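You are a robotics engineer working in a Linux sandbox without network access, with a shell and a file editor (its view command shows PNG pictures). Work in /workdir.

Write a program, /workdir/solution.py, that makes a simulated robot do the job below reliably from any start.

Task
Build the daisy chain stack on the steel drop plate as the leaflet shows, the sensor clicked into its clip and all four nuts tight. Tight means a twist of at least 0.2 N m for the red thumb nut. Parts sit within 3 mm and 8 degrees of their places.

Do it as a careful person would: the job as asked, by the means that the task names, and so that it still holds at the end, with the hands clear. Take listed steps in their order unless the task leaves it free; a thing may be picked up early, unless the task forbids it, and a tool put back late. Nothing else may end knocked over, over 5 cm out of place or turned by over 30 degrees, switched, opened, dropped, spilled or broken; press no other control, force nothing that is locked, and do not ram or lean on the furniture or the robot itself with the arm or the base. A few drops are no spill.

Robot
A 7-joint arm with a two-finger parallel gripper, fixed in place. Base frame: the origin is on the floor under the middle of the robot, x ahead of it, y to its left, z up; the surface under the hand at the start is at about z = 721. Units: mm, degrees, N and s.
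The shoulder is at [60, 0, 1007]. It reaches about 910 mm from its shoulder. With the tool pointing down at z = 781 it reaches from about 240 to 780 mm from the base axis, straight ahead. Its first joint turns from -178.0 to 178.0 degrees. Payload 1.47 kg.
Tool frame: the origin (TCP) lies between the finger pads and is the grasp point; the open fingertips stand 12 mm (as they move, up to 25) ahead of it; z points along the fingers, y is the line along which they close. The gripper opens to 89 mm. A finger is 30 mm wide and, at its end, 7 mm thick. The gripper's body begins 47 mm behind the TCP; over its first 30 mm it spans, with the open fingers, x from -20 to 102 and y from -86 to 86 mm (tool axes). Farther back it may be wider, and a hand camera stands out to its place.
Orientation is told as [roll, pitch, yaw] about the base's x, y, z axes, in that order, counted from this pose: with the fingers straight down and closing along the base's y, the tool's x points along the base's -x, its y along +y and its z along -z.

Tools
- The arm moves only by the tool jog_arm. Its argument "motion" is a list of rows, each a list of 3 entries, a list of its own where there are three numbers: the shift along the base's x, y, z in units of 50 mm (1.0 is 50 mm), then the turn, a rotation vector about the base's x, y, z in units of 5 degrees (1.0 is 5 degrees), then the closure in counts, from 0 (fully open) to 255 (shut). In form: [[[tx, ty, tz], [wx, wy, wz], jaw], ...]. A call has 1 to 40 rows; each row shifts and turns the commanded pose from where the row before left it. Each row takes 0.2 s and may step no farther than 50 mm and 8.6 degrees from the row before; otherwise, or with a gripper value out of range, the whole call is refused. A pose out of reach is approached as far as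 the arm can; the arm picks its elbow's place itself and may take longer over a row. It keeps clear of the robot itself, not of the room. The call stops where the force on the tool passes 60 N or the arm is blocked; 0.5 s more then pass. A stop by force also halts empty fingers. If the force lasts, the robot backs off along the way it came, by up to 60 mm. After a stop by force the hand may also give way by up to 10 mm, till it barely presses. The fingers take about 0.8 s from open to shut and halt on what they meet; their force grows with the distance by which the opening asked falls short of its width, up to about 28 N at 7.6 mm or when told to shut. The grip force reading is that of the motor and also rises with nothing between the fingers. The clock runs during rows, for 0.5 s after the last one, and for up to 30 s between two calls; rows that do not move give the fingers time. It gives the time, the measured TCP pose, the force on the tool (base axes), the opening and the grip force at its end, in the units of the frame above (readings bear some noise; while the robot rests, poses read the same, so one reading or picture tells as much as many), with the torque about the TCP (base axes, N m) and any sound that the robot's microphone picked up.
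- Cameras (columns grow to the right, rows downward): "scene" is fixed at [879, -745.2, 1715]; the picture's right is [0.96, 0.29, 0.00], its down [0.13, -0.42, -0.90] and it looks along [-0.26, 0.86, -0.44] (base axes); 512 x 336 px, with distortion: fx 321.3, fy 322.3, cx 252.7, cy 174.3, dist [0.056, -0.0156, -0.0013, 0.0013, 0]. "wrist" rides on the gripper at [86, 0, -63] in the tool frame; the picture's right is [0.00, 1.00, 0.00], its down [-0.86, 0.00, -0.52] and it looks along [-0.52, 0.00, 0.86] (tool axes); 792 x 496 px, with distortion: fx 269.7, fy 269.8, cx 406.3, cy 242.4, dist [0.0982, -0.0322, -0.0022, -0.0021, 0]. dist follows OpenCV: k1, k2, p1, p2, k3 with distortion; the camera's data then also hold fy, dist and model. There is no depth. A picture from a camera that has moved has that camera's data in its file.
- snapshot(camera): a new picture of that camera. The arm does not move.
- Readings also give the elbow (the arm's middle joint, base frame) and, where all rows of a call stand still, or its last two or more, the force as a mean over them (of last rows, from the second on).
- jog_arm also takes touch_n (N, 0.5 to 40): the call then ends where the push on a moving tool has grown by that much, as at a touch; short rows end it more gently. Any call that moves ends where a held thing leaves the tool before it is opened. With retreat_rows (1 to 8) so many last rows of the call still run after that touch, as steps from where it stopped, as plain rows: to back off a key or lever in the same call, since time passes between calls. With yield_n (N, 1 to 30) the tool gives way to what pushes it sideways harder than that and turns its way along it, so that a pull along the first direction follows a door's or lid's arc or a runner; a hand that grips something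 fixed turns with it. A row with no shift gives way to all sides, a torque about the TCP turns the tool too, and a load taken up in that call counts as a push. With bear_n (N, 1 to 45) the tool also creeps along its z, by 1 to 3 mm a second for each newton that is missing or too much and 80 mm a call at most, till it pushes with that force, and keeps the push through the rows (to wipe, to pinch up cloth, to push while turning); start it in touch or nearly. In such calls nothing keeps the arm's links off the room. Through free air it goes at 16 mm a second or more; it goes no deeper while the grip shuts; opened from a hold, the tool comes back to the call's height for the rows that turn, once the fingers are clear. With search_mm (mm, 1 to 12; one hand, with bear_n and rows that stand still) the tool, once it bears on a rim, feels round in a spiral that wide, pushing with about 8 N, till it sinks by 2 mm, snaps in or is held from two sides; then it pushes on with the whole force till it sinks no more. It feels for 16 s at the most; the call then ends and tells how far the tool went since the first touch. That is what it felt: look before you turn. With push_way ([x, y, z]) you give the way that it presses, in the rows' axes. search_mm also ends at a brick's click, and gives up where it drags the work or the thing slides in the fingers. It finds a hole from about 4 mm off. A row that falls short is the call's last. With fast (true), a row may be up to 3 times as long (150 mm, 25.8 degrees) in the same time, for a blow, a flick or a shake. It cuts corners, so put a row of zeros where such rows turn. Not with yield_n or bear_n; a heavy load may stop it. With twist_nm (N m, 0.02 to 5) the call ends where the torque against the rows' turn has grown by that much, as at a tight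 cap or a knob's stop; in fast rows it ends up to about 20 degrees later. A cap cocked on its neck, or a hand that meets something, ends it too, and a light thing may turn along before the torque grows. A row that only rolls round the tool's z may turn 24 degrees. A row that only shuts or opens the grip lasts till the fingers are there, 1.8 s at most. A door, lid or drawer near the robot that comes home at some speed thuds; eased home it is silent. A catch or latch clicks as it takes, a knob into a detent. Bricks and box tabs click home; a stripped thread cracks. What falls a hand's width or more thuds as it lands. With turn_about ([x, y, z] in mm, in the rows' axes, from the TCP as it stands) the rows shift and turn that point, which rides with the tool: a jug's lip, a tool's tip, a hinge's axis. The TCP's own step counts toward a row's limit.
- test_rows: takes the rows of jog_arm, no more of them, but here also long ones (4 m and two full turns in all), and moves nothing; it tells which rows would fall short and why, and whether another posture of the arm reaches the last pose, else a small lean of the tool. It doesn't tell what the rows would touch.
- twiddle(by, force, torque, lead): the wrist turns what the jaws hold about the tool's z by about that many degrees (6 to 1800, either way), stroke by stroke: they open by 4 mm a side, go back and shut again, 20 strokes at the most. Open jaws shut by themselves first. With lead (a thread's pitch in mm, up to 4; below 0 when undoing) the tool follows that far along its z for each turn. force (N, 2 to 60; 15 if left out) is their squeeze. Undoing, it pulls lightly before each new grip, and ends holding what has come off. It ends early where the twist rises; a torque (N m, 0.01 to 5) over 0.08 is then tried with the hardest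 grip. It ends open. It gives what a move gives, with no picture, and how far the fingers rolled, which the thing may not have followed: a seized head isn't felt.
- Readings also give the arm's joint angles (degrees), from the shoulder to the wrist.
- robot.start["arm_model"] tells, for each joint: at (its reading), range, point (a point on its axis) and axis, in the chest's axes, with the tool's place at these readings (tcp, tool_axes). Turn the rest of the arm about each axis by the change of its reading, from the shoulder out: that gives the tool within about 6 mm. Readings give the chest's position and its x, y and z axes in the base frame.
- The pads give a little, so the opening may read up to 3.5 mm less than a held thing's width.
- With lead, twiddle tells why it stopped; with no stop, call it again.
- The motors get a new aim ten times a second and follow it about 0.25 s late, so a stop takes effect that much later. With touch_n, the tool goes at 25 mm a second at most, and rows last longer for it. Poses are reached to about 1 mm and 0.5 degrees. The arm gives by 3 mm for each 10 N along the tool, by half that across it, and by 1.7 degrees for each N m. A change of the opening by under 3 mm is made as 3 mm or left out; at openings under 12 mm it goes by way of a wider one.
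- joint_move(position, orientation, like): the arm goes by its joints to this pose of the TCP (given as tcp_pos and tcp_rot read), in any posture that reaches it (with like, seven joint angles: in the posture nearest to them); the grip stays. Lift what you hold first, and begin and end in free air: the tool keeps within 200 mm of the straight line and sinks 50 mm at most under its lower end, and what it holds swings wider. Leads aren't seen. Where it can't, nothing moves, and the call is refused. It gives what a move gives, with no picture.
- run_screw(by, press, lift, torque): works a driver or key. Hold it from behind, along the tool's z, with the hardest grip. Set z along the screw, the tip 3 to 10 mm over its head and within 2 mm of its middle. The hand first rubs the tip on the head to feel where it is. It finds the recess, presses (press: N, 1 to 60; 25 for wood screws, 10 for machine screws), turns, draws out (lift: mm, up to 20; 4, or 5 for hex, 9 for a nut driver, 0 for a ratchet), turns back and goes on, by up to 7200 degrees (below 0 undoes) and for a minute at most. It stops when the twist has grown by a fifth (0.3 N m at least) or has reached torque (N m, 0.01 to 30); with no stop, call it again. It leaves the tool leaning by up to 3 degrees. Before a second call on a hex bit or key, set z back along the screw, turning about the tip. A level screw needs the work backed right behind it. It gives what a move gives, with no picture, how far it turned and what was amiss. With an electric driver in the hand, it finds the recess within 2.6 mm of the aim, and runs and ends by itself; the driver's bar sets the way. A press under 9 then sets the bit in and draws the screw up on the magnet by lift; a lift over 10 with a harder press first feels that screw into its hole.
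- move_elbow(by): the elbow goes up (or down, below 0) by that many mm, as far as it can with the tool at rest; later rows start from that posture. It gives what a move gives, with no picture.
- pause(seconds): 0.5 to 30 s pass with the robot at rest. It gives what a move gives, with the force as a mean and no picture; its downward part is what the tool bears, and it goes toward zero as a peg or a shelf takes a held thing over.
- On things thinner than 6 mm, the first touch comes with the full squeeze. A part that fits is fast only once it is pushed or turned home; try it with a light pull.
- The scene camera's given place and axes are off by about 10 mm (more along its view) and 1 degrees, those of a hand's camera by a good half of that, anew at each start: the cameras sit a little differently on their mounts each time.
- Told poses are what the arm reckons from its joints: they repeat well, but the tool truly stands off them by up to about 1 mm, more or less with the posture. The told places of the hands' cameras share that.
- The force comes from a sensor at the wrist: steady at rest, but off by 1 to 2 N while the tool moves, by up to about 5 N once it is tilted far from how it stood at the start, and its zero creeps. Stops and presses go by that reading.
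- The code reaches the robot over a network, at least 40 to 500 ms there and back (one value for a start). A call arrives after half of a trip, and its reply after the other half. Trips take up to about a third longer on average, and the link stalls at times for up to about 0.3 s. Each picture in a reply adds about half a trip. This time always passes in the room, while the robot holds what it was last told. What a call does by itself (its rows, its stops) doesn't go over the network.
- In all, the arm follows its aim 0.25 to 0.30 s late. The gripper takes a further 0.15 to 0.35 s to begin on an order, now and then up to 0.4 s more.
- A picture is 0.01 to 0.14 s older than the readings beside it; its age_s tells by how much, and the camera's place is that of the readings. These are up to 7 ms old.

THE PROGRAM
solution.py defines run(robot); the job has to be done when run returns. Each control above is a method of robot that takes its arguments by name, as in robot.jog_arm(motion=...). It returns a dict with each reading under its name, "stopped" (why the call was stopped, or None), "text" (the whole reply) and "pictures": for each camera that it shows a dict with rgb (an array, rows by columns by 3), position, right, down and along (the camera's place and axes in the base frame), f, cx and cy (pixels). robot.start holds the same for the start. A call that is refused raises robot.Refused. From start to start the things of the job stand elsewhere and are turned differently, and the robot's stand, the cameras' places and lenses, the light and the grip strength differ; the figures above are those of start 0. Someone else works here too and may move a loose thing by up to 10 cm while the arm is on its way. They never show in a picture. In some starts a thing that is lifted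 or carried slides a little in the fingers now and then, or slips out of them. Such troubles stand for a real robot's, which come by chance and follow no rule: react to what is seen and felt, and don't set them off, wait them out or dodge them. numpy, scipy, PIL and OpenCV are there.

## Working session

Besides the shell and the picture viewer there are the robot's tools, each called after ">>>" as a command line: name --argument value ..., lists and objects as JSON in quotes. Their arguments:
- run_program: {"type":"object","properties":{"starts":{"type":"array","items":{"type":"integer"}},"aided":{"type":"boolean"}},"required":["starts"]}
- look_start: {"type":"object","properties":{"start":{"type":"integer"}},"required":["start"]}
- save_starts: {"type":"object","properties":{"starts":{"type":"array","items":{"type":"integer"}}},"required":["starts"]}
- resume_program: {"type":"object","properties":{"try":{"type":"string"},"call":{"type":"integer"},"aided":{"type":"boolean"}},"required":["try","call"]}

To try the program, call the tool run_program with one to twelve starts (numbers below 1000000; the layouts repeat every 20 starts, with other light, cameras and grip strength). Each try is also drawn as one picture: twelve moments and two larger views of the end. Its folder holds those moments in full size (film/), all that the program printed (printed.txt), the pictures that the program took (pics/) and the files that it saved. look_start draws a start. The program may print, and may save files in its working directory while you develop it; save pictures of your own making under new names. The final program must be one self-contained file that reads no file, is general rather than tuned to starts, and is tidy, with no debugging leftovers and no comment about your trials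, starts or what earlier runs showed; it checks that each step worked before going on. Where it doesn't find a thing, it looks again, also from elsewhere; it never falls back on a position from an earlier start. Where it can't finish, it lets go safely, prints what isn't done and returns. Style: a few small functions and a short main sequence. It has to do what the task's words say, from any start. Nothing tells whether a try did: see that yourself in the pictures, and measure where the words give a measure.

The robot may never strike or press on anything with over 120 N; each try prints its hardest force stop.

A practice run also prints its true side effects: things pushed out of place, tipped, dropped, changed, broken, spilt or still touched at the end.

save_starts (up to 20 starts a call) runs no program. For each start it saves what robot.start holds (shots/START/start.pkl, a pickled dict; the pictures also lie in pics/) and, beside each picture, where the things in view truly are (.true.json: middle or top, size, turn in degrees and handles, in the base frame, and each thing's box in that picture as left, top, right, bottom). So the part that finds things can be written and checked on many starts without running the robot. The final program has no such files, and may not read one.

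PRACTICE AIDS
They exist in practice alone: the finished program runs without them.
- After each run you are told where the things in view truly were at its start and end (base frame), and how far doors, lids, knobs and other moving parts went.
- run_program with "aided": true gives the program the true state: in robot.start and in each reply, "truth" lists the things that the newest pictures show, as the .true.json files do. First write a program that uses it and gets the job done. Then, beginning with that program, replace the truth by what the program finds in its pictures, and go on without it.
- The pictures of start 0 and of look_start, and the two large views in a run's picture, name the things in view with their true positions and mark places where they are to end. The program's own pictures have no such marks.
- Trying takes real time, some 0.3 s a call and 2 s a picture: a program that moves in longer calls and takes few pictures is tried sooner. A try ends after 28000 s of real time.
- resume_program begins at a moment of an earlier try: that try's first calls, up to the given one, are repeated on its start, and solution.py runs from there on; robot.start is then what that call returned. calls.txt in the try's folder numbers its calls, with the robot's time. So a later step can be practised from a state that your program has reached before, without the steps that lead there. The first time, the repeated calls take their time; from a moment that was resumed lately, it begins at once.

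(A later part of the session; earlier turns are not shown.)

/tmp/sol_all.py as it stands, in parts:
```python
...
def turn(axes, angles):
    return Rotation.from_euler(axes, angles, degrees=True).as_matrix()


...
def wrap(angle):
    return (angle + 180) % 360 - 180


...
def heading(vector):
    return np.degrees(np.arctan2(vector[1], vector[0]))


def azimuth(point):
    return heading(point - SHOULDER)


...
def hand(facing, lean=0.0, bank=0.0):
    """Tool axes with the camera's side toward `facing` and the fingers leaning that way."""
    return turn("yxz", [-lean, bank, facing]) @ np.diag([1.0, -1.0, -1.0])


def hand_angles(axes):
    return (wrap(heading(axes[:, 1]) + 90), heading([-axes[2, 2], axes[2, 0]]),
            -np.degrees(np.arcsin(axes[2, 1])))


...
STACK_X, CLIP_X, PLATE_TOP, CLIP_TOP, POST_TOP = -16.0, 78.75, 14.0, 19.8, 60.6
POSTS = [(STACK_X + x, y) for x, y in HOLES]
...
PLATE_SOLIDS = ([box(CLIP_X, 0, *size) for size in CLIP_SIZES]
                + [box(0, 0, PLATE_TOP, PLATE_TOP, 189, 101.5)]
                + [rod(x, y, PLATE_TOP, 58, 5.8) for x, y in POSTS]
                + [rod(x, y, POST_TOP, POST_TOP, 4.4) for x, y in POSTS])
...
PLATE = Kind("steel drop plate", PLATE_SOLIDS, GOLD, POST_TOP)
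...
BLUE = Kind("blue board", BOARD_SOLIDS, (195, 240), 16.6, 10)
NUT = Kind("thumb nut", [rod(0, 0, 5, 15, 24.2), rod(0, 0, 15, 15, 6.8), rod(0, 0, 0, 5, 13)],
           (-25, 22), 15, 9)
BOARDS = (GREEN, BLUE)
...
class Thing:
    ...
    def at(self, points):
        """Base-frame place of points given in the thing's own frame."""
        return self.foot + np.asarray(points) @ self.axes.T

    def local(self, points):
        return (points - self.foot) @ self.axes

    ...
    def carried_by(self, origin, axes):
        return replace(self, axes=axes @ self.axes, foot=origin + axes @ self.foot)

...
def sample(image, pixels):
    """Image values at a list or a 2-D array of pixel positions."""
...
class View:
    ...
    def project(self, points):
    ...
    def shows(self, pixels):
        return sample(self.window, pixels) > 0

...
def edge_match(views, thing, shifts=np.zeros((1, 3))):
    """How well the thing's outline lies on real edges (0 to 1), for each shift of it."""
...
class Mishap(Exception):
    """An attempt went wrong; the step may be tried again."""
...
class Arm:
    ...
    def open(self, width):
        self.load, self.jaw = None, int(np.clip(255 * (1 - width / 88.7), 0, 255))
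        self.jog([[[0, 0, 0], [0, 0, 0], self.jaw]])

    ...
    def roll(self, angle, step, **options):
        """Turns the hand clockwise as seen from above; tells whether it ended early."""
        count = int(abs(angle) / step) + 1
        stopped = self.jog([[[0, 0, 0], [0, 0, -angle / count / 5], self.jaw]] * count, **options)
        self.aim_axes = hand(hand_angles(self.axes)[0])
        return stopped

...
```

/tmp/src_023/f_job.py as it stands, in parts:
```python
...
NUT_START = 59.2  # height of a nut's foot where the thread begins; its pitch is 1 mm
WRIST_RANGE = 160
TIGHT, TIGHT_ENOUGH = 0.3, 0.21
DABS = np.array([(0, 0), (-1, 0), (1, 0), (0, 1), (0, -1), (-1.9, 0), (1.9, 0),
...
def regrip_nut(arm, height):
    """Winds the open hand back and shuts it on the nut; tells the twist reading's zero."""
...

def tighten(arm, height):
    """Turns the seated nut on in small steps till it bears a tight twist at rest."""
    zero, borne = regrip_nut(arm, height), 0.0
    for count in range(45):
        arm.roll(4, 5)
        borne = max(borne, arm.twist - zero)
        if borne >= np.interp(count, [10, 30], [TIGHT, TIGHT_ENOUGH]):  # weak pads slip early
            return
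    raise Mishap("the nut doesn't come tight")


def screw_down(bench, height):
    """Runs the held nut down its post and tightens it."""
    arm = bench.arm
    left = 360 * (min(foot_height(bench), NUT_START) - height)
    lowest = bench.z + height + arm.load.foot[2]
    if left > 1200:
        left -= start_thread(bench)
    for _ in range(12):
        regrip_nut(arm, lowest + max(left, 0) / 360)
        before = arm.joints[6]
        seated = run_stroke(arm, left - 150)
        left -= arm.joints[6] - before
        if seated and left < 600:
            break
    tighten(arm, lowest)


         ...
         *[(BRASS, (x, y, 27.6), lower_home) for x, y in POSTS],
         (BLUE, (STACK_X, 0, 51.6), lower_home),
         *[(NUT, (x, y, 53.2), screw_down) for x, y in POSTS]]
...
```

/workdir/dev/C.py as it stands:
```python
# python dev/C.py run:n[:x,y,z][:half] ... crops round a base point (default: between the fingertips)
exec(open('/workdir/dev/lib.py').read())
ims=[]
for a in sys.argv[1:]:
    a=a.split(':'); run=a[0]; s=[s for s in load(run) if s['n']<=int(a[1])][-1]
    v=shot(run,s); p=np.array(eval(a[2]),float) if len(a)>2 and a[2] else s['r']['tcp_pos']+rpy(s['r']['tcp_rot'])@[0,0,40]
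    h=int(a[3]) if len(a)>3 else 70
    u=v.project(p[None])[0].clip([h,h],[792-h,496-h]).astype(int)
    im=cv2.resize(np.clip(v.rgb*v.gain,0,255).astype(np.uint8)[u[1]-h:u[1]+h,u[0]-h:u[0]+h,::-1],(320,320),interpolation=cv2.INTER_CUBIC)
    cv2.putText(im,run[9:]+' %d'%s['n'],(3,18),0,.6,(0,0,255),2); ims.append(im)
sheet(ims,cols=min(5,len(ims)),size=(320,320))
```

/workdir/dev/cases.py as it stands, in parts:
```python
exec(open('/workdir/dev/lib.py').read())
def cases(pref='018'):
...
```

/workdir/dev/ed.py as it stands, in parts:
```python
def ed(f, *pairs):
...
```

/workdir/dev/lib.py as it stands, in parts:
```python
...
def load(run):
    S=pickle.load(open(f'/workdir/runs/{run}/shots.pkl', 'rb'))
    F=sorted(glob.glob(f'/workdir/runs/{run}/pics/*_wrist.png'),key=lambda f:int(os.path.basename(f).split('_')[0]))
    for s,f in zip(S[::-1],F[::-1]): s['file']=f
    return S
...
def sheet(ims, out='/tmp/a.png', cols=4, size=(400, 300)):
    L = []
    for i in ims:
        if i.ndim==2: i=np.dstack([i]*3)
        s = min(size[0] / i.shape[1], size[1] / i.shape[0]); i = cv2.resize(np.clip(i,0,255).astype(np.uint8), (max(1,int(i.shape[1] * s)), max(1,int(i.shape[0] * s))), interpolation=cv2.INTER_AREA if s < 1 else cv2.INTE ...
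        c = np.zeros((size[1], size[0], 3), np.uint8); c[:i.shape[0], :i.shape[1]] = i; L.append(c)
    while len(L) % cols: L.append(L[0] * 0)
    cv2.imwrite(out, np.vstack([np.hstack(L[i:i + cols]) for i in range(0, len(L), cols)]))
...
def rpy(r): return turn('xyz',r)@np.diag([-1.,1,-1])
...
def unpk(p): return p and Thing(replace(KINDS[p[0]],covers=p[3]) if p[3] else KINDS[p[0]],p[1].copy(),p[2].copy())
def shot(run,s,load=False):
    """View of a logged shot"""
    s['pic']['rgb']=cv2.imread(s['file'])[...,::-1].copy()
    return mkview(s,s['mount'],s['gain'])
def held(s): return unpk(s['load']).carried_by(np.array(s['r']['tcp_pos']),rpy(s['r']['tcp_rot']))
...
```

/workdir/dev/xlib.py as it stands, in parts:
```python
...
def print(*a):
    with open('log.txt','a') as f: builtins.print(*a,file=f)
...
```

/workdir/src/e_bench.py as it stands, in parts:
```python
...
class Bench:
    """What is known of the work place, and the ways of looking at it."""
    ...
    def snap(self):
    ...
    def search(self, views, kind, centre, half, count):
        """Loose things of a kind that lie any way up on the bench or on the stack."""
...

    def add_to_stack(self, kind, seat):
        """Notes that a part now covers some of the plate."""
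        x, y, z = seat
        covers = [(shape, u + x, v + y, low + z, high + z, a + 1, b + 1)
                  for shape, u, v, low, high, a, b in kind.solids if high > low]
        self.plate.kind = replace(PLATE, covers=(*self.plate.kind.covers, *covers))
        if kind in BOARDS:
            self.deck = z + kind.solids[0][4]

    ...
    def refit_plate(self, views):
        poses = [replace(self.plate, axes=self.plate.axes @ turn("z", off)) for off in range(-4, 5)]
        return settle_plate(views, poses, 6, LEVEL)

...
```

```bash
cd /workdir && cat dev/L; W=190 dev/L 024_start200 278 292; echo ...; W=190 dev/L 024_start200 322 340 | grep -v "find silver spacer: $"; echo ...; W=170 dev/L 024_start200 366 400 | grep "rate\|MISHAP\|find\|grasp"
```

```text
#!/bin/bash
# L run from to [grep -v pattern]
awk -v a=$2 -v b=$3 '$1>=a && $1<=b' /workdir/runs/$1/log.txt | grep -v "look_at\|rise\|sweep\|locate.open\|on_seat.open${4:+\\|$4}" | sed -E "s/fetch\.|put_on\.|locate\.|pick\.|click_in\.|\.move|'|,|\{touch_n[^}]*\}|stopped in row//g; s/ +/ /g; s/\[ /[/g; s/Tz -?0.0[0-9]? //" | cut -c1-${W:-170}
282 472 > on_seat.follow_plate steel [359. 386.5 721.3] yaw -42.9 tilt 0.0/-96 s=0.41 match 0.41
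282 472 > on_seat.rate silver [286.74 414.81 735.92] yaw -42.9 tilt 0.0/-95 s=0.42 loc [-72.23 -28.4 14.62]
282 472 > .do_step DONE silver spacer
287 478 > look_closely.search.find silver spacer: silver [408.46 380.63 735.3 ] yaw -0.0 tilt 0.0/47 s=0.46 | silver [393.72 339.96 742.2 ] yaw -113.2 tilt 90.0/31 s=0.35
287 478 > look_closely.search.find silver spacer: silver [408.35 380.38 735.3 ] yaw 0.0 tilt 0.0/-56 s=0.48 | silver [325.25 456.58 735.3 ] yaw -0.0 tilt 0.0/-108 s=0.41 | silver [393.87 340
287 478 > look_closely.search.find silver spacer: silver [408.46 380.63 735.3 ] yaw -0.0 tilt 0.0/47 s=0.46 | silver [325.11 456.81 735.3 ] yaw 0.0 tilt 0.0/85 s=0.43 | silver [285.73 414.67
287 478 > look_closely.search.find silver spacer: silver [408.35 380.38 735.3 ] yaw 0.0 tilt 0.0/-56 s=0.48 | silver [325.25 456.58 735.3 ] yaw -0.0 tilt 0.0/-108 s=0.41 | silver [393.87 340
287 478 MISHAP plan_grasp.choose it is out of reach
288 486 recover.let_go.open [429.3 309.8 841.9] [-0.1 -0.2 -134.9] F [0.0 0.3 0.3] w 88.8 J7 -0 
...
325 548 > look_closely.search.find silver spacer: silver [408.36 380.54 735.3 ] yaw 0.0 tilt 0.0/-54 s=0.48 | silver [393.53 340.09 742.2 ] yaw -127.3 tilt 90.0/32 s=0.40
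325 548 > look_closely.search.find silver spacer: silver [408.36 380.57 735.3 ] yaw 0.0 tilt 0.0/-49 s=0.48 | silver [325.57 456.55 735.3 ] yaw -0.0 tilt 0.0/-90 s=0.40 | silver [393.55 340.
325 548 > look_closely.search.find silver spacer: silver [408.36 380.54 735.3 ] yaw 0.0 tilt 0.0/-54 s=0.48 | silver [325.57 456.52 735.3 ] yaw -0.0 tilt 0.0/-96 s=0.40 | silver [393.53 340.
325 548 > look_closely.search.find silver spacer: silver [408.36 380.57 735.3 ] yaw 0.0 tilt 0.0/-49 s=0.48 | silver [325.57 456.55 735.3 ] yaw -0.0 tilt 0.0/-90 s=0.40 | silver [393.55 340.
325 548 MISHAP plan_grasp.choose it is out of reach
326 556 recover.let_go.open [428.2 309.6 842.7] [0.1 -0.3 -134.5] F [-0.2 0.0 0.1] w 88.8 J7 -1 
331 562 > on_seat.follow_plate steel [358.77 386.52 721.3 ] yaw -42.9 tilt 0.0/58 s=0.49 match 0.49
331 562 > on_seat.rate silver [369.26 338.85 735.28] yaw -42.9 tilt 0.0/58 s=0.01 loc [40.13 -27.79 13.98]
333 568 TEXT time: 567.8 | tcp_pos: [3.1 216.6 836.3] | tcp_rot: [0.3 -0.2 -73.4] | force: [0.1 -0.1 0.0] | torque: [0.02 0.03 0.01] | grip_width: 88.8 | finger_force: 0.1 | joint angles: [7
334 569 recover.let_go.open [3.1 217.2 836.5] [0.1 -0.2 -73.5] F [0.1 0.1 0.0] w 88.8 J7 -24 
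335 570 recover.straighten {by: 200} [3.0 217.1 836.3] [0.1 -0.2 -73.5] F [-0.3 0.1 0.1] w 88.8 J7 -15 
340 576 > on_seat.follow_plate steel [358.83 386.66 721.3 ] yaw -42.8 tilt 0.0/45 s=0.45 match 0.45
340 576 > on_seat.rate silver [368.51 338.12 736.3 ] yaw -42.8 tilt 0.0/45 s=-0.00 loc [40.1 -29.01 15. ]
...
368 626 > look_closely.search.find silver spacer: silver [408.11 380.72 735.3 ] yaw -0.0 tilt 0.0/116 s=0.47 | silver [393.51 340.2 742.2 ] yaw -117.8 tilt 90.0/30 s=0.35
368 626 > look_closely.search.find silver spacer: silver [408.1 380.58 735.3 ] yaw -0.0 tilt 0.0/-125 s=0.48 | silver [324.98 456.75 735.3 ] yaw -0.0 tilt 0.0/-131 s=0.43
368 626 > look_closely.search.find silver spacer: silver [408.19 380.77 735.3 ] yaw -0.0 tilt 0.0/103 s=0.47 | silver [324.9 456.93 735.3 ] yaw 0.0 tilt 0.0/91 s=0.45 | s
368 626 > look_closely.search.find silver spacer: silver [408.1 380.58 735.3 ] yaw -0.0 tilt 0.0/-125 s=0.48 | silver [324.98 456.75 735.3 ] yaw -0.0 tilt 0.0/-131 s=0.43
368 626 MISHAP plan_grasp.choose it is out of reach
374 637 > on_seat.rate silver [369.3 339.1 735.19] yaw -42.9 tilt 0.0/50 s=0.01 loc [40.07 -27.66 13.89]
398 668 > take_stock.find silver spacer: 
398 668 > take_stock.search.find silver spacer: silver [325.65 456.61 735.3 ] yaw 0.0 tilt 0.0/77 s=0.48 | silver [286.63 414.71 735.3 ] yaw 0.0 tilt 0.0/78 s=0.45 | silv
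398 668 > take_stock.search.find silver spacer: silver [325.67 456.66 735.3 ] yaw -0.0 tilt 0.0/68 s=0.49 | silver [286.62 414.73 735.3 ] yaw 0.0 tilt 0.0/90 s=0.44 | sil
```

```bash
cd /workdir && W=190 dev/L 024_start96 926 945; echo; W=190 dev/L 024_start90 322 342; echo;  W=190 dev/L 024_start90 835 839
```

```text
926 1447 screw_down.tighten.roll [242.7 466.9 805.2] [-0.1 0.0 -31.7] F [0.5 -0.3 -0.8] Tz 0.11 w 24.4 J7 -68 
927 1448 screw_down.tighten.roll [242.8 466.9 805.1] [-0.1 0.0 -35.9] F [0.1 -0.8 -0.8] w 24.4 J7 -64 
928 1449 screw_down.tighten.roll [242.6 467.1 805.1] [-0.1 0.1 -39.9] F [0.3 0.3 -0.8] w 24.4 J7 -60 
929 1450 let_go.open [242.7 467.1 805.1] [-0.1 0.1 -39.9] F [0.5 -0.3 -0.8] w 36.4 J7 -60 
935 1455 > on_seat.follow_plate steel [317.4 429.27 722.7 ] yaw -47.4 tilt 0.0/118 s=0.29 match 0.29
935 1455 > on_seat.rate thumb [248.5 462.47 778.76] yaw -47.4 tilt 0.0/119 s=0.14 loc [-71.08 -28.25 56.06]
935 1455 MISHAP the thumb nut doesnt show on its seat
936 1457 recover.let_go.open [275.3 453.7 837.3] [0.0 -0.1 -40.0] F [0.3 -0.4 -0.5] w 88.8 J7 -66 
941 1460 > on_seat.follow_plate steel [314.18 432.62 722.7 ] yaw -47.4 tilt 0.0/119 s=0.30 match 0.30
941 1460 > on_seat.rate thumb [243.38 466.83 776.5 ] yaw -47.4 tilt 0.0/118 s=0.67 loc [-73.11 -28.94 53.8 ]
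943 1463 grasp.open [278.7 447.9 837.0] [0.0 -0.1 -40.0] F [0.7 -0.5 -0.9] w 40.4 J7 -68 
944 1467 grasp.travel [244.2 467.7 837.0] [-0.1 -0.3 -156.8] F [0.3 -0.7 -0.7] w 40.4 J7 49 
945 1468 grasp.travel {touch_n: 8} [243.1 467.2 833.1] [0.0 -0.3 -156.6] F [0.3 -0.4 -1.0] w 40.4 J7 49 

323 590 TRUE held off [0.28 -0.34 4.11] tilt 0
323 590 > line_up.follow_plate steel [411.75 428.7 712.3 ] yaw -51.4 tilt 0.0/-48 s=0.36 match 0.36
324 592 line_up.travel [402.1 442.0 862.5] [-0.1 0.1 -51.2] F [0.2 -0.1 -1.3] w 12.8 J7 -72 foot [-16.34 0.8 119.61] 
325 595 line_up.travel {touch_n: 8} [401.9 441.9 817.4] [0.0 0.2 -51.2] F [0.6 0.4 -0.7] w 12.8 J7 -72 foot [-16.44 0.63 74.51] 
326 595 TRUE held off [0.56 -0.64 3.11] tilt 0
326 595 > line_up.sight_load -0.7
327 596 line_up [401.9 442.2 810.6] [-0.1 0.2 -51.2] F [0.1 0.1 -0.9] w 12.8 J7 -72 foot [-16.67 0.77 67.71] 
328 598 line_up [401.4 441.4 806.8] [-0.1 0.2 -51.1] F [-0.2 0.1 -0.8] w 12.8 J7 -72 foot [-16.36 -0.12 63.91] 
328 598 > line_up steel [411.64 428.77 712.3 ] yaw -51.2 tilt 0.0/-48 s=0.45
329 600 feel_way_in.feel {touch_n: 4} [401.9 441.8 797.7] [-0.1 0.2 -51.2] F [-0.2 0.6 -0.6] w 12.8 J7 -71 foot [-16.36 0.52 54.81] 
330 603 lower_home.feel {touch_n: 7} [402.0 442.0 772.2] [-0.1 0.2 -51.2] F [-1.6 -1.5 4.6] w 12.8 J7 -71 foot [-16.45 0.72 29.31] 
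331 604 lower_home.feel {touch_n: 7} [402.0 441.9 772.2] [0.0 0.2 -51.2] F [-0.1 0.0 0.3] w 12.8 J7 -71 foot [-16.37 0.71 29.31] STOP 2: touch
332 606 lower_home.feel {touch_n: 7} [402.0 442.0 772.2] [-0.1 0.2 -51.2] F [-2.0 -2.5 5.6] w 12.8 J7 -71 foot [-16.45 0.72 29.31] 
332 606 MISHAP lower_home the green board didnt go home
333 613 recover.feel {touch_n: 9} [401.4 441.8 861.6] [-0.1 0.2 -51.2] F [0.2 0.6 -0.7] w 12.8 J7 -72 foot [-16.67 0.13 118.71] 
335 617 recover.set_down.travel [319.6 331.6 861.4] [-0.1 0.3 -128.1] F [0.1 0.7 -0.8] w 12.8 J7 -0 foot [17.96 -132.48 118.51] 
336 622 recover.set_down.travel {touch_n: 8} [320.0 331.6 756.3] [-0.1 0.2 -128.0] F [0.1 0.4 -0.7] w 12.8 J7 3 foot [18.23 -132.22 13.41] 
337 625 recover.set_down.feel {touch_n: 3} [320.4 332.1 748.9] [-0.1 0.3 -128.0] F [0.2 0.6 0.1] w 12.8 J7 4 foot [18.07 -131.55 6.01] STOP 8: touch
338 626 recover.set_down.open [319.9 331.0 748.9] [-0.1 0.3 -128.0] F [-0.1 0.2 -0.3] w 29.2 J7 4 

835 1539 TRUE held off [-0.87 0.12 0.8 ] tilt 0
835 1539 > sight_load 0.3
839 1547 recover.let_go.open [444.6 234.1 827.4] [0.3 -0.1 -65.9] F [0.1 0.7 0.0] w 26.0 J7 -84 HEARD thud thud 
```

```bash
cd /workdir && python dev/C.py 024_start200:287:394,340,742:45 024_start200:285:394,340,742:45 024_start96:935:313,434,760:120 024_start96:933:313,434,760:120; W=150 dev/L 024_start200 398 480 | grep "grasp.rate\|MISHAP\|DONE"; grep "^333 " runs/024_start200/log.txt | cut -c1-900
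```

```text
407 698 > grasp.rate silver [393.8 339.48 742.2 ] yaw -173.1 tilt 90.0/31 s=0.33 loc [57.76 -10.7 20.9 ]
427 738 > grasp.rate silver [273.33 517.43 728.2 ] yaw 76.0 tilt 90.0/90 s=0.31 loc [-151.63 37.64 6.9 ]
448 779 > grasp.rate silver [635.98 138.72 721.3 ] yaw -0.0 tilt 0.0/66 s=0.46 loc [371.82 7.12 -0. ]
468 808 > .do_step DONE silver spacer
478 823 > grasp.rate green [159.92 467.14 721.49] yaw -81.6 tilt 0.0/-117 s=0.68 loc [-200.43 -76.41 0.19]
333 568 fetch.locate.look_closely.look_at.travel.move  [3.1, 216.6, 836.3] [0.3, -0.2, -73.4] F [0.1, -0.1, 0.0] Tz 0.01 w 88.8 J7 -24   
333 568 MISHAP fetch.locate.look_closely.look_at.travel.move the arm didn't get where it was sent
333 568    TEXT time: 567.8 | tcp_pos: [3.1, 216.6, 836.3] | tcp_rot: [0.3, -0.2, -73.4] | force: [0.1, -0.1, 0.0] | torque: [0.02, 0.03, 0.01] | grip_width: 88.8 | finger_force: 0.1 | joint angles: [77.6, -46.6, 34.5, 173.1, 30.9, 52.4, -23.8] | elbow: [-8.1, -172.0, 1240.0] | out of reach, approached as far as the arm can: row 11 (row 11: the arm would meet the robot's body; short by 17.0 mm and 3.0 degrees) | joints allow a turn about the tool's z of: [60.0, 0.0] | chest position: [-0.0, -0.0, 1006.9] | chest axes: [[1.0, 0.0, 0.0], [0.0, 1.0, 0.0], [0.0, 0.0, 1.0]]
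```

View /tmp/a.png

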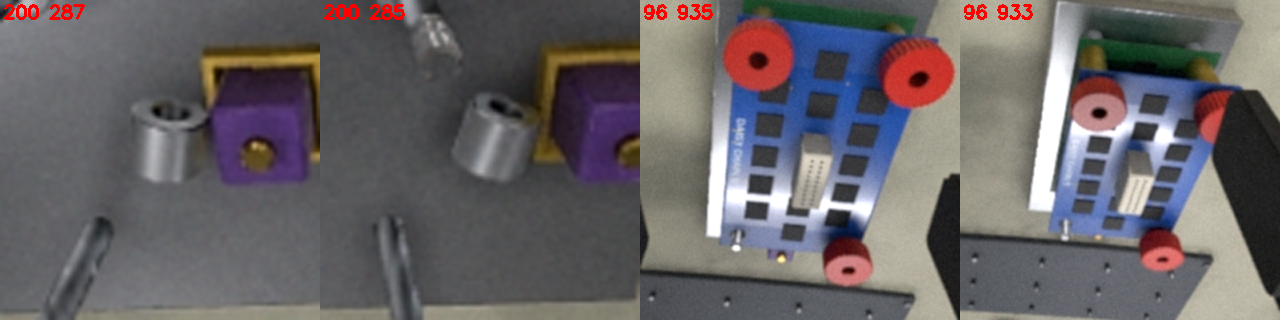

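```bash
cd /workdir && cat > /tmp/pj.py <<'EOF'
import re,glob,os,numpy as np,pickle,collections
np.set_printoptions(precision=2,suppress=True,linewidth=200)
def P(l):
    m=re.search(r'steel +\[ *(\S+) +(\S+) .*?yaw (\S+) .* s=(\S+)',l); return [float(x) for x in m.groups()]
tot=collections.Counter(); cases=[]; dabs=collections.defaultdict(collections.Counter); sc=collections.defaultdict(list)
for d in sorted(glob.glob('/workdir/runs/01[5-9]*')+glob.glob('/workdir/runs/02*')):
    if not os.path.exists(d+'/log.txt'): continue
    H=[];I=[];done=0;c=None;k=None
    for l in open(d+'/log.txt'):
        if 'DONE' in l: done+=1
        if m:=re.search(r'grasp.rate (\w+)',l): k=m[1]
        if 'follow_plate steel' in l or 'line_up steel' in l: H.append(P(l)); I.append((int(l.split()[0]),done,l.split()[3][-22:]))
        if 'line_up steel' in l:
            if c: dabs[c[0]][c[1]]+=1
            c=[k,0]
        if c and 'feel_way_in.feel' in l and "'touch_n': 4" in l: c[1]+=1
    H=np.array(H)
    for i in range(len(H)):
        e=H[i]-np.median(H[max(0,i-4):i+5],0); ph='nut' if I[i][1]>=11 else 'other'; tot[ph]+=1; sc[ph].append(H[i,3])
        if np.hypot(*e[:2])>1.8 or abs(e[2])>1.2: print(d[-12:],I[i],e[:3],H[i,3]); cases.append((d.split('/')[-1],I[i][0],H[i]-e))
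print(tot); 
for k in dabs: print(k,sorted(dabs[k].items()))
for k in sc: print(k,np.percentile(sc[k],[0,1,5,25,50]))
pickle.dump(cases,open('/tmp/pj.pkl','wb'))
EOF
python /tmp/pj.py
```

```text
/015_start35 (259, 3, 'n.line_up.follow_plate') [ 1.77 -0.72  0.  ] 0.4
/015_start35 (434, 7, 'on_seat.follow_plate') [-1.61  0.85  0.  ] 0.3
/019_start65 (254, 0, 'on_seat.follow_plate') [-1.73  0.7   0.1 ] 0.35
/020_start65 (106, 0, 'on_seat.follow_plate') [-2.11  1.18  0.5 ] 0.37
/022_start81 (284, 5, 'n.line_up.follow_plate') [-0.85 -0.74  1.5 ] 0.32
/022_start81 (289, 5, 'put_on.line_up') [-0.85 -0.46  1.5 ] 0.32
/024_start93 (804, 14, 'on_seat.follow_plate') [ 4.09 -0.46 -4.1 ] 0.4
/024_start96 (935, 13, 'on_seat.follow_plate') [ 3.49 -4.61  0.  ] 0.29
Counter({'other': 2168, 'nut': 540})
sensor [(1, 36), (2, 17), (3, 1), (5, 2), (6, 4), (8, 1), (11, 1), (12, 1)]
silver [(1, 194), (2, 24), (3, 7), (6, 2), (12, 1)]
green [(1, 47), (3, 4), (4, 2), (5, 1), (12, 1)]
brass [(1, 175), (2, 17), (3, 7), (5, 1)]
blue [(1, 38), (2, 3), (4, 1), (10, 1)]
thumb [(1, 102), (2, 2), (3, 1), (6, 1), (12, 1)]
other [0.23 0.3  0.34 0.39 0.43]
nut [0.26 0.29 0.31 0.37 0.42]
```

```bash
cd /workdir && cat > /tmp/pn.py <<'EOF'
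exec(open('/workdir/dev/lib.py').read())
from types import SimpleNamespace as NS
A=[]
for run in sorted(os.path.basename(d) for d in glob.glob('/workdir/runs/024*')):
    S=load(run); P=[unpk(s['plate']) for s in S if s['plate'] and 8<len(s['plate'][3])<=14]
    ref=np.median([p.foot for p in P],0); ry=np.median([heading(p.axes[:,0]) for p in P]); R=Thing(PLATE,turn('z',ry),ref)
    i=0
    while i<len(S):
        s=S[i]; i+=1
        if not (s['plate'] and len(s['plate'][3])>14 and 'follow_plate' in s['name']): continue
        ss=[s]
        if 'on_seat' in s['name']: ss.append(S[i]); i+=1
        V=[shot(run,x) for x in ss]; p=unpk(s['plate']); k=(len(p.kind.covers)-14)//2; row=[]
        for withn in (0,1):
            q=replace(p,kind=replace(p.kind,solids=PLATE_SOLIDS+[(sh,u+x,v+y,lo+53.2,hi+53.2,a,b) for x,y in POSTS[:k*withn] for sh,u,v,lo,hi,a,b in NUT.solids]))
            f=Bench.refit_plate(NS(plate=q),V); post=[*POSTS[k],0]
            row+=[*(R.local(f.at(post))-post)[:2],f.score]
        A.append([len(ss),*row])
        if max(abs(np.array(row)))>1.5: print(run,s['n'],np.array(row))
        for x in ss: x['pic'].pop('rgb')
A=np.array(A)
for n in (1,2): B=A[A[:,0]==n]; print(len(B),B.mean(0),B.std(0),B.min(0))
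EOF
python /tmp/pn.py
```

```text
024_start200 935 [ 1.58 -0.59  0.43  1.57 -0.62  0.48]
024_start200 953 [0.97 1.77 0.44 0.9  1.76 0.44]
024_start200 1032 [1.18 1.78 0.4  1.12 1.74 0.41]
024_start200 1091 [ 1.97 -0.28  0.39  1.51  0.66  0.55]
024_start209 691 [-0.7   1.91  0.45 -0.9   1.47  0.5 ]
024_start209 749 [-0.55  2.15  0.37 -0.64  1.59  0.48]
024_start90 757 [0.52 2.3  0.41 0.4  2.23 0.43]
024_start90 820 [2.14 3.32 0.29 1.61 4.15 0.51]
024_start90 842 [1.73 2.31 0.47 1.77 2.32 0.59]
024_start90 876 [1.83 2.25 0.51 1.83 2.34 0.6 ]
024_start90 906 [1.71 2.25 0.49 1.8  2.26 0.6 ]
024_start90 936 [1.86 2.02 0.49 1.85 2.1  0.59]
024_start90 966 [1.9  2.15 0.51 1.9  2.23 0.59]
024_start90 996 [1.84 2.07 0.48 1.76 2.13 0.59]
024_start90 1026 [1.81 2.23 0.51 1.87 2.25 0.6 ]
024_start93 575 [ 0.62 -1.82  0.5   0.45 -1.87  0.53]
024_start93 642 [ 1.92 -3.22  0.34  1.92 -3.17  0.38]
024_start93 661 [-1.22  4.7   0.42 -1.22  4.7   0.42]
024_start93 723 [-1.09  5.49  0.36 -1.12  5.22  0.46]
024_start93 742 [-0.66 -4.27  0.49 -0.64 -4.6   0.57]
024_start93 802 [-0.24 -4.    0.4  -2.15 -3.92  0.43]
024_start95 707 [-0.26  1.69  0.36 -0.14  1.77  0.43]
024_start95 774 [ 0.01  3.08  0.33 -0.71  2.95  0.46]
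024_start95 793 [-0.73  2.29  0.45 -1.05  2.21  0.54]
024_start95 851 [-0.97  2.73  0.44 -1.5   2.73  0.59]
024_start96 933 [ 6.79 -2.49  0.29  1.43 -2.64  0.44]
024_start96 939 [ 2.15 -2.68  0.3   1.51 -2.91  0.47]
024_start96 980 [ 1.43 -3.3   0.29  1.17 -2.19  0.53]
024_start97 698 [1.55 0.07 0.39 1.23 0.21 0.42]
024_start97 720 [0.23 1.97 0.45 0.22 1.83 0.48]
024_start97 784 [0.29 2.5  0.41 0.26 2.17 0.52]
024_start99 698 [-0.23  2.3   0.37 -0.45  1.81  0.48]
024_start99 716 [-0.64  1.72  0.45 -0.99  1.55  0.56]
024_start99 773 [-1.23  1.38  0.45 -1.58  1.28  0.6 ]
31 [ 1.    0.05  0.65  0.46 -0.06  0.57  0.51] [0.   0.62 1.47 0.04 0.64 1.49 0.05] [ 1.   -1.22 -4.27  0.36 -1.22 -4.6   0.41]
47 [2.   0.73 0.51 0.41 0.42 0.56 0.51] [0.   1.3  1.82 0.07 1.06 1.77 0.07] [ 2.   -1.23 -4.    0.29 -2.15 -3.92  0.38]
```

```bash
cd /workdir && for d in runs/01[56]* runs/02[0-4]*; do [ -f $d/log.txt ] && awk -v d=$(basename $d) '/DONE/{k++} /on_seat.follow_plate steel/{match($0,/yaw [^ ]+/); y[k]=substr($0,RSTART+4,RLENGTH-4)} /tighten.roll/{t[k]++} END{if(k>=13) printf "%s dyaw %.1f %.1f %.1f %.1f  steps %d %d %d %d\n",d,y[11]-y[10],y[12]-y[11],y[13]-y[12],y[14]-y[13],t[11],t[12],t[13],t[14]}' $d/log.txt; done; W=150 dev/L 024_start93 622 640
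```

```text
015_start114 dyaw 0.3 0.0 0.1 -0.7  steps 0 0 0 0
015_start32 dyaw -0.2 -0.4 -0.2 -1.1  steps 0 0 0 0
015_start33 dyaw -0.1 -0.1 0.8 -0.7  steps 0 0 0 0
015_start35 dyaw 0.2 -0.3 1.8 -0.1  steps 0 0 0 0
015_start36 dyaw 0.1 -0.7 1.3 -0.5  steps 0 0 0 0
015_start37 dyaw -0.1 -0.3 0.2 -0.2  steps 0 0 0 0
015_start43 dyaw 0.2 -0.1 0.1 -0.1  steps 0 0 0 0
015_start44 dyaw 0.0 -0.2 -0.1 -0.3  steps 0 0 0 0
015_start50 dyaw 0.0 0.0 -0.1 -0.1  steps 0 0 0 0
016_start38 dyaw -0.2 -0.4 0.0 -0.3  steps 5 3 11 3
016_start39 dyaw -0.2 0.1 0.3 -0.2  steps 14 14 14 14
016_start47 dyaw 0.0 0.0 0.0 -0.1  steps 14 20 20 0
016_start49 dyaw 0.1 -0.4 0.1 -0.3  steps 7 6 4 3
016_start51 dyaw 0.0 -0.2 -0.2 0.0  steps 5 5 6 4
016_start60 dyaw 0.0 -0.1 -0.2 -0.2  steps 7 10 8 5
016_start70 dyaw -0.1 -0.2 -0.2 -0.1  steps 5 12 3 8
021_start73 dyaw 0.1 0.1 0.4 -0.6  steps 8 7 6 8
021_start74 dyaw 0.0 0.0 -0.2 -0.6  steps 27 14 24 20
021_start75 dyaw 0.3 0.3 -0.5 0.0  steps 14 20 14 16
021_start76 dyaw -0.1 -0.2 0.1 -0.1  steps 5 5 6 3
021_start77 dyaw 0.1 0.0 -0.3 -0.1  steps 12 7 8 6
021_start78 dyaw -0.1 0.0 -0.1 0.0  steps 13 11 16 2
021_start79 dyaw 0.0 0.0 -0.4 0.2  steps 16 18 12 6
021_start80 dyaw -0.1 -0.1 -0.5 0.3  steps 7 7 7 0
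022_start134 dyaw -0.1 -0.6 0.4 -0.6  steps 8 7 6 2
022_start14 dyaw -0.2 -0.2 -0.1 -0.2  steps 5 7 10 9
022_start74 dyaw 0.0 0.0 49.5 0.0  steps 20 14 0 0
022_start81 dyaw 0.1 -0.1 0.7 41.3  steps 7 9 8 0
022_start83 dyaw -0.1 -0.1 0.0 -0.5  steps 8 8 6 5
022_start84 dyaw 0.1 0.0 0.3 -0.6  steps 6 8 7 3
022_start94 dyaw 0.3 0.0 49.5 0.0  steps 7 12 0 0
024_start200 dyaw -0.2 -0.7 0.8 -0.9  steps 6 7 5 2
024_start209 dyaw -0.2 -0.8 -0.1 -0.1  steps 6 10 4 12
024_start90 dyaw -0.2 -0.4 0.0 -0.4  steps 7 9 6 0
024_start91 dyaw 0.1 -0.1 0.0 -0.2  steps 9 4 3 6
024_start92 dyaw 0.1 -0.2 0.1 -0.4  steps 16 9 14 12
024_start93 dyaw -0.9 -2.5 -1.6 -4.1  steps 9 8 8 7
024_start95 dyaw -0.1 -0.1 0.1 -0.2  steps 4 6 5 4
024_start96 dyaw 0.2 0.0 1.0 -0.4  steps 25 25 43 14
024_start97 dyaw -0.8 -0.4 -0.2 -0.2  steps 12 8 5 7
024_start99 dyaw -0.1 -0.1 -0.2 -0.2  steps 6 8 4 3
622 1014 screw_down.regrip_nut.roll [537.3 356.7 810.4] [-0.3 0.1 7.8] F [-1.1 1.1 -1.3] w 38.4 J7 -134 
623 1015 screw_down.regrip_nut [537.5 357.0 810.7] [-0.3 0.0 7.5] F [-1.0 0.8 -0.7] w 38.4 J7 -134 
624 1017 screw_down.regrip_nut.shut.open [537.7 356.5 809.8] [-0.4 0.1 7.4] F [-0.6 -0.9 -0.9] w 24.3 J7 -134 
625 1021 screw_down.run_stroke.roll {twist_nm: 0.12} [538.5 356.9 809.6] [-0.4 0.0 -94.9] F [-0.8 1.1 -0.8] w 24.3 J7 -41 STOP 14: the torque grew by 
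626 1022 screw_down.tighten.regrip_nut.open [538.5 356.9 809.6] [-0.4 0.0 -94.9] F [-0.8 1.0 -0.8] w 38.4 J7 -41 
627 1024 screw_down.tighten.regrip_nut.roll [538.3 356.9 810.0] [-0.2 -0.2 24.8] F [-1.2 1.1 -1.0] w 38.4 J7 -149 
628 1025 screw_down.tighten.regrip_nut [538.6 356.8 809.3] [-0.2 -0.2 24.5] F [-0.8 1.0 -0.8] w 38.4 J7 -149 
629 1027 screw_down.tighten.regrip_nut.shut.open [538.6 356.8 809.4] [-0.3 -0.2 24.5] F [-0.7 1.1 -0.5] w 24.3 J7 -149 
630 1028 screw_down.tighten.roll [538.6 356.8 809.4] [-0.2 -0.2 20.7] F [-0.9 1.4 -0.3] Tz 0.15 w 24.3 J7 -145 
631 1028 screw_down.tighten.roll [538.6 356.7 809.3] [-0.2 -0.1 16.7] F [-0.1 1.8 -0.9] Tz 0.18 w 24.3 J7 -142 
632 1029 screw_down.tighten.roll [538.6 356.6 809.3] [-0.1 -0.1 12.6] F [-0.2 1.2 -0.8] Tz 0.15 w 24.3 J7 -138 
633 1030 screw_down.tighten.roll [538.6 356.6 809.3] [-0.2 -0.1 8.9] F [-0.7 1.6 -0.8] Tz 0.23 w 24.3 J7 -135 
634 1031 screw_down.tighten.roll [538.6 356.4 809.2] [-0.2 -0.1 4.9] F [-0.7 0.1 -0.6] Tz 0.14 w 24.3 J7 -131 
635 1032 screw_down.tighten.roll [538.3 356.4 809.4] [-0.2 -0.1 0.8] F [-0.9 1.8 -0.9] Tz 0.29 w 24.3 J7 -127 
636 1033 screw_down.tighten.roll [538.3 356.4 809.4] [-0.2 -0.1 -2.8] F [-1.0 -1.9 0.0] Tz 0.31 w 24.3 J7 -124 
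637 1034 screw_down.tighten.roll [538.2 356.5 809.3] [-0.3 -0.2 -6.8] F [-0.8 -1.2 0.3] Tz 0.33 w 24.3 J7 -120 
638 1035 let_go.open [537.8 356.7 810.2] [-0.3 -0.2 -7.4] F [-1.1 1.3 -0.8] w 36.5 J7 -120 
```

```bash
cd /workdir && cat > /tmp/e22.py <<'EOF'
exec(open('dev/ed.py').read())
ed('src/e_bench.py',
('    def add_to_stack(self, kind, seat):','        if kind in BOARDS:\n            self.deck'),
'''    def add_to_stack(self, kind, seat):
        """Notes a fitted part: one with play only hides the plate, a nut also marks its place."""
        (x, y, z), stack, play = seat, self.plate.kind, 0 if kind is NUT else 1
        solids = [(shape, u + x, v + y, low + z, high + z, a + play, b + play)
                  for shape, u, v, low, high, a, b in kind.solids if high > low]
        self.plate.kind = (replace(stack, covers=(*stack.covers, *solids)) if play
                           else replace(stack, solids=stack.solids + solids))
''')
ed('src/f_job.py',
('def tighten(arm, height):','def screw_down'),
'''def stack_turn(bench):
    """How far the top board shows turned clockwise about the hand."""
    views, pivot = [bench.snap()], bench.arm.position
    board = Thing(BLUE, bench.plate.axes, bench.plate.at(TOP_BOARD_SEAT) - pivot)
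    return max(np.arange(-5, 20, 0.5),
               key=lambda angle: edge_match(views, board.carried_by(pivot, turn("z", -angle)))[0])


def tighten(bench, height):
    """Turns the seated nut in small steps till it bears a tight twist or the plate turns along."""
    arm = bench.arm
    zero, borne, before = regrip_nut(arm, height), 0.0, stack_turn(bench)
    for count in range(45):
        arm.roll(4, 5)
        borne = max(borne, arm.twist - zero)
        if borne >= np.interp(count, [10, 30], [TIGHT, TIGHT_ENOUGH]):  # weak pads slip early
            break
        if stack_turn(bench) - before > (1.5 if borne >= TIGHT_ENOUGH else 8):
            break
    if borne < TIGHT_ENOUGH:
        raise Mishap("the nut doesn't come tight")


''',
'    tighten(arm, lowest)','    tighten(bench, lowest)',
'WRIST_RANGE = 160\n','TOP_BOARD_SEAT = (STACK_X, 0, 51.6)\nWRIST_RANGE = 160\n',
'(BLUE, (STACK_X, 0, 51.6), lower_home)','(BLUE, TOP_BOARD_SEAT, lower_home)')
EOF
python /tmp/e22.py && sed -i 's/^_CAP, _CHECK.*/_CAP, _CHECK, _DROP, _CALM, _STEPS = 3200, False, 0, 0.4, None; _BIAS = {}; TIGHT = .45/' dev/hook.py && sed -i "s/^_wrap('sight_load'.*/&\n_wrap('stack_turn', lambda r, b: '%.1f' % r + ' true ' + str([t['yaw'] for t in _G['truth'] if 'blue' in t['name'] and 'yaw' in t]))/" dev/hook.py && sh dev/mk.sh
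sed -i 's/q=replace(p,kind=replace(p.kind,solids=/q=replace(p,kind=replace(p.kind,covers=p.kind.covers[:14 if withn else 99],solids=/; s/a,b in NUT.solids\]/a,b in NUT.solids if hi>lo]/; s/if max(abs(np.array(row)))>1.5/if max(abs(np.array(row[:2])-row[3:5]))>.8/' /tmp/pn.py; python /tmp/pn.py
```

```text
024_start200 1091 [ 1.97 -0.28  0.39  1.46  0.99  0.56]
024_start90 820 [2.14 3.32 0.29 1.54 4.35 0.51]
024_start92 742 [1.13 0.16 0.29 0.3  0.78 0.47]
024_start96 933 [ 6.79 -2.49  0.29  1.5  -2.52  0.45]
024_start96 980 [ 1.43 -3.3   0.29  1.2  -2.08  0.53]
31 [ 1.    0.05  0.65  0.46 -0.07  0.6   0.49] [0.   0.62 1.47 0.04 0.64 1.49 0.05] [ 1.   -1.22 -4.27  0.36 -1.22 -4.57  0.39]
47 [2.   0.73 0.51 0.41 0.45 0.6  0.51] [0.   1.3  1.82 0.07 1.   1.77 0.06] [ 2.   -1.23 -4.    0.29 -1.62 -4.    0.37]
```

>>> run_program --starts '[93,206]' --aided true

```text
start 93: the program ran to its end; ended at 1295 s after 818 calls; force stops 0; side effects: none; picture: runs/025_start93/film.png
truly, at the start (base frame, mm): short silver spacer middle [391.0, 358.0, 735.0], turned -43.0 degrees; long brass spacer middle [588.0, 265.0, 741.0], turned 42.0 degrees; short silver spacer middle [754.0, 351.0, 735.0], turned -85.0 degrees; long brass spacer middle [338.0, 348.0, 741.0], turned -26.0 degrees; short silver spacer middle [630.0, 168.0, 741.0], turned -77.0 degrees; long brass spacer middle [656.0, 100.0, 741.0], turned -142.0 degrees; short silver spacer middle [638.0, 342.0, 735.0], turned 14.0 degrees; long brass spacer middle [507.0, 55.0, 741.0], turned -22.0 degrees; green daisy chain board middle [434.0, 225.0, 737.0], turned 89.0 degrees; blue daisy chain board middle [276.0, 452.0, 737.0], turned 175.0 degrees; red thumb nut middle [526.0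, 473.0, 736.0], turned -59.0 degrees; red thumb nut middle [707.0, 106.0, 736.0], turned -70.0 degrees; red thumb nut middle [582.0, 15.0, 736.0], turned -98.0 degrees; red thumb nut middle [620.0, 400.0, 736.0], turned -6.0 degrees; purple shock sensor middle [572.0, 439.0, 737.0], turned -141.0 degrees
truly, at the end (base frame, mm): green daisy chain board middle [481.0, 383.0, 763.0], turned -67.0 degrees; blue daisy chain board middle [481.0, 384.0, 788.0], turned -67.0 degrees; red thumb nut middle [485.0, 446.0, 789.0], turned -154.0 degrees; red thumb nut middle [432.0, 424.0, 789.0], turned -68.0 degrees; red thumb nut middle [476.0, 321.0, 789.0], turned 82.0 degrees; red thumb nut middle [529.0, 343.0, 789.0], turned -91.0 degrees; purple shock sensor middle [518.0, 296.0, 755.0], turned 114.0 degrees; steel drop plate middle [487.0, 369.0, 759.0], turned -67.0 degrees

start 206: the program ran to its end; ended at 1333 s after 849 calls; force stops 0; side effects: none; picture: runs/025_start206/film.png
truly, at the start (base frame, mm): short silver spacer middle [704.0, -23.0, 733.0], turned -159.0 degrees; long brass spacer middle [620.0, 376.0, 739.0], turned 113.0 degrees; short silver spacer middle [579.0, -78.0, 733.0], turned -21.0 degrees; long brass spacer middle [489.0, 108.0, 739.0], turned -177.0 degrees; short silver spacer middle [388.0, 238.0, 733.0], turned 12.0 degrees; long brass spacer middle [316.0, -6.0, 739.0], turned 146.0 degrees; short silver spacer middle [615.0, 47.0, 739.0], turned 73.0 degrees; long brass spacer middle [378.0, 325.0, 739.0], turned -148.0 degrees; green daisy chain board middle [322.0, 437.0, 736.0], turned -112.0 degrees; blue daisy chain board middle [553.0, 470.0, 736.0], turned -178.0 degrees; red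 thumb nut middle [639.0, 217.0, 735.0], turned 7.0 degrees; red thumb nut middle [468.0, -109.0, 735.0], turned 18.0 degrees; red thumb nut middle [482.0, 26.0, 741.0], turned -144.0 degrees; red thumb nut middle [323.0, 146.0, 735.0], turned 140.0 degrees; purple shock sensor middle [637.0, 324.0, 735.0], turned 24.0 degrees; red test lead middle [423.0, -221.0, 730.0]
truly, at the end (base frame, mm): green daisy chain board middle [470.0, 248.0, 762.0], turned -85.0 degrees; blue daisy chain board middle [470.0, 247.0, 787.0], turned -85.0 degrees; red thumb nut middle [436.0, 300.0, 788.0], turned -11.0 degrees; red thumb nut middle [447.0, 188.0, 788.0], turned -150.0 degrees; red thumb nut middle [504.0, 194.0, 788.0], turned -180.0 degrees; red thumb nut middle [494.0, 305.0, 788.0], turned -110.0 degrees; purple shock sensor middle [479.0, 152.0, 753.0], turned -85.0 degrees; steel drop plate middle [472.0, 231.0, 758.0], turned -85.0 degrees; daisy chain stack leaflet middle [803.0, 319.0, 860.0], turned -91.0 degrees; red banana plug middle [538.0, -189.0, 733.0], turned -84.0 degrees
```

```bash
cd /workdir && dev/M 025; for d in runs/025*; do echo $d; awk '/tighten.regrip_nut.move/{match($0,/Tz [^ ]+/); printf "\n zero %s:",substr($0,RSTART+3,RLENGTH-3)} /tighten.roll/{match($0,/Tz [^ ]+/); printf " %s",substr($0,RSTART+4,RLENGTH-4)} /> .*stack_turn/{printf "(%s%s)",$5,$7}' $d/log.txt; echo; done
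```

```text
== 025_start206 done at: 230 281 320 374 424 467 509 552 604 656 709 862 1022 1173 1328 
== 025_start93 done at: 217 256 305 344 424 470 513 553 589 629 677 840 994 1144 1289 
runs/025_start206

 zero -0.01:(0.5[-84.0]) .11(0.0[-84.0]) .13(0.5[-84.0]) .14(0.5[-84.0]) .24(0.5[-84.0]) .16(0.5[-84.0]) .33(0.5[-84.0]) .35(0.5[-84.0]) .3(0.5[-84.0]) .21(0.5[-84.0]) .33(0.5[-84.0]) .32(0.5[-84.0]) .42(1.0[-85.0]) .23
 zero -0.01:(0.0[-84.0]) .13(0.0[-85.0]) .0(0.0[-85.0]) .05(0.0[-85.0]) .25(0.0[-85.0]) .2(0.0[-85.0]) .24(0.0[-85.0]) .29(0.0[-85.0]) .32(0.0[-85.0]) .17(0.0[-85.0]) .31(0.0[-85.0]) .39(0.0[-85.0]) .37(-0.5[-85.0]) .46
 zero 0.0:(0.0[-84.0]) .09(0.0[-84.0]) .03(0.0[-84.0]) .24(0.0[-84.0]) .17(0.5[-84.0]) .23(0.0[-84.0]) .29(0.5[-84.0]) .39(0.5[-84.0]) .4(0.5[-84.0]) .42(0.5[-84.0]) .37(0.5[-84.0]) .25(0.5[-84.0]) .22(0.5[-84.0]) .45
 zero 0.01:(-0.5[-85.0]) .05(-0.5[-85.0]) .15(-0.5[-85.0]) .21(-0.5[-85.0]) .32(-0.5[-85.0]) .34(-0.5[-85.0]) .38(-0.5[-85.0]) .32(-0.5[-85.0]) .26(-0.5[-85.0]) .29(0.0[-85.0]) .26(-0.5[-85.0]) .41(-0.5[-85.0]) .43(-0.5[-85.0]) .55
runs/025_start93

 zero 0.0:(0.0[-52.0]) .08(0.0[-52.0]) .14(0.0[-52.0]) .2(0.0[-52.0]) .21(0.0[-52.0]) .32(0.0[-52.0]) .3(0.0[-52.0]) .41(0.5[-52.0]) .41(0.5[-52.0]) .37(1.5[-54.0]) .12(4.5[-57.0])
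 zero 0.01:(0.0[-57.0]) .14(0.5[-57.0]) .16(0.5[-57.0]) .23(0.0[-57.0]) .19(0.5[-57.0]) .19(0.5[-58.0]) .25(0.5[-58.0]) .31(0.5[-58.0]) .11(4.0[-61.0])
 zero 0.01:(0.5[-61.0]) .15(0.0[-61.0]) .13(0.5[-61.0]) .05(0.0[-61.0]) .14(0.0[-61.0]) .23(0.0[-61.0]) .33(0.0[-61.0]) .14(1.0[-62.0]) .17(2.5[-63.0])
 zero 0.02:(0.0[-64.0]) .18(0.0[-64.0]) .23(0.0[-64.0]) .12(0.0[-64.0]) .18(0.0[-64.0]) .34(0.0[-64.0]) .41(0.0[-64.0]) .14(4.0[-67.0])
```

```bash
cd /workdir && cat > /tmp/by.py <<'EOF'
exec(open('/workdir/dev/lib.py').read())
n=0
for d in sorted(glob.glob('/workdir/runs/01[5-9]*')+glob.glob('/workdir/runs/02*')):
    run=os.path.basename(d)
    try: S=load(run)
    except Exception: continue
    for i,s in enumerate(S):
        if s['load'] and 'board' in s['load'][0] and s['name'].endswith('line_up.snap'):
            h=held(s); T=[t for t in s['truth'] or [] if t['name'].startswith(h.kind.name[:4]) and 'yaw' in t]
            if not T: continue
            p=unpk(s['plate']); n+=1
            e=wrap(heading(h.axes[:,0])-T[0]['yaw']); q=wrap(heading(h.axes[:,0])-heading(p.axes[:,0]))
            f,l,_=hand_angles(rpy(s['r']['tcp_rot']))
            if abs(e)>20 or abs(q)>20: print(run,s['n'],h.kind.name,'seen wrong by %.0f'%e,'placed %.0f'%q,'side %.0f lean %.0f'%(wrap(f-azimuth(h.foot)),l))
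print(n)
EOF
python /tmp/by.py
```

```text
015_start35 524 blue board seen wrong by -179 placed 0 side 69 lean -0
015_start44 330 green board seen wrong by 180 placed -0 side 77 lean 40
015_start44 515 blue board seen wrong by -180 placed 0 side 77 lean 0
016_start38 484 blue board seen wrong by -0 placed -180 side -19 lean 40
020_start64 399 green board seen wrong by 180 placed -0 side -103 lean -30
022_start82 464 blue board seen wrong by -180 placed 0 side -89 lean 0
022_start84 278 green board seen wrong by -180 placed 0 side 77 lean 40
122
```

```bash
cd /workdir && cat > /tmp/by2.py <<'EOF'
exec(open('/workdir/dev/lib.py').read())
C=[]
for d in sorted(glob.glob('/workdir/runs/01[5-9]*')+glob.glob('/workdir/runs/02*')):
    run=os.path.basename(d)
    try: S=load(run)
    except Exception: continue
    for i,s in enumerate(S):
        if s['load'] and 'board' in s['load'][0] and s['name'].endswith('pick.snap'):
            h=held(s); T=[t for t in s['truth'] or [] if t['name'].startswith(h.kind.name[:4]) and 'yaw' in t]
            if not T: continue
            e=abs(wrap(heading(h.axes[:,0])-T[0]['yaw']))>90
            if e: h.axes=h.axes@turn('z',180)
            C.append((run,S[i-3:i+1],(h.kind.name,h.axes,h.foot,()),e))
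pickle.dump(C,open('/tmp/by.pkl','wb')); print(len(C),sum(c[3] for c in C))
ims=[]
for run,ss,h,e in C:
    if not e: continue
    h=unpk(h); x,y=np.meshgrid(np.arange(-70,70,1/3),np.arange(42,-42,-1/3)); P=h.at(np.stack([x,y,0*x+1.6],-1))
    for s in ss:
        v=shot(run,s); px=v.project(P); im=sample(v.rgb,px)[...,::-1]*np.where(v.shows(px),1,.4)[...,None]; im=np.ascontiguousarray(im.astype(np.uint8))
        cv2.putText(im,run[-8:]+' %d'%s['n'],(5,130),0,.6,(0,0,255),2); ims.append(im)
sheet(ims[:28],cols=4,size=(380,228))
EOF
python /tmp/by2.py
```

```text
200 9
```

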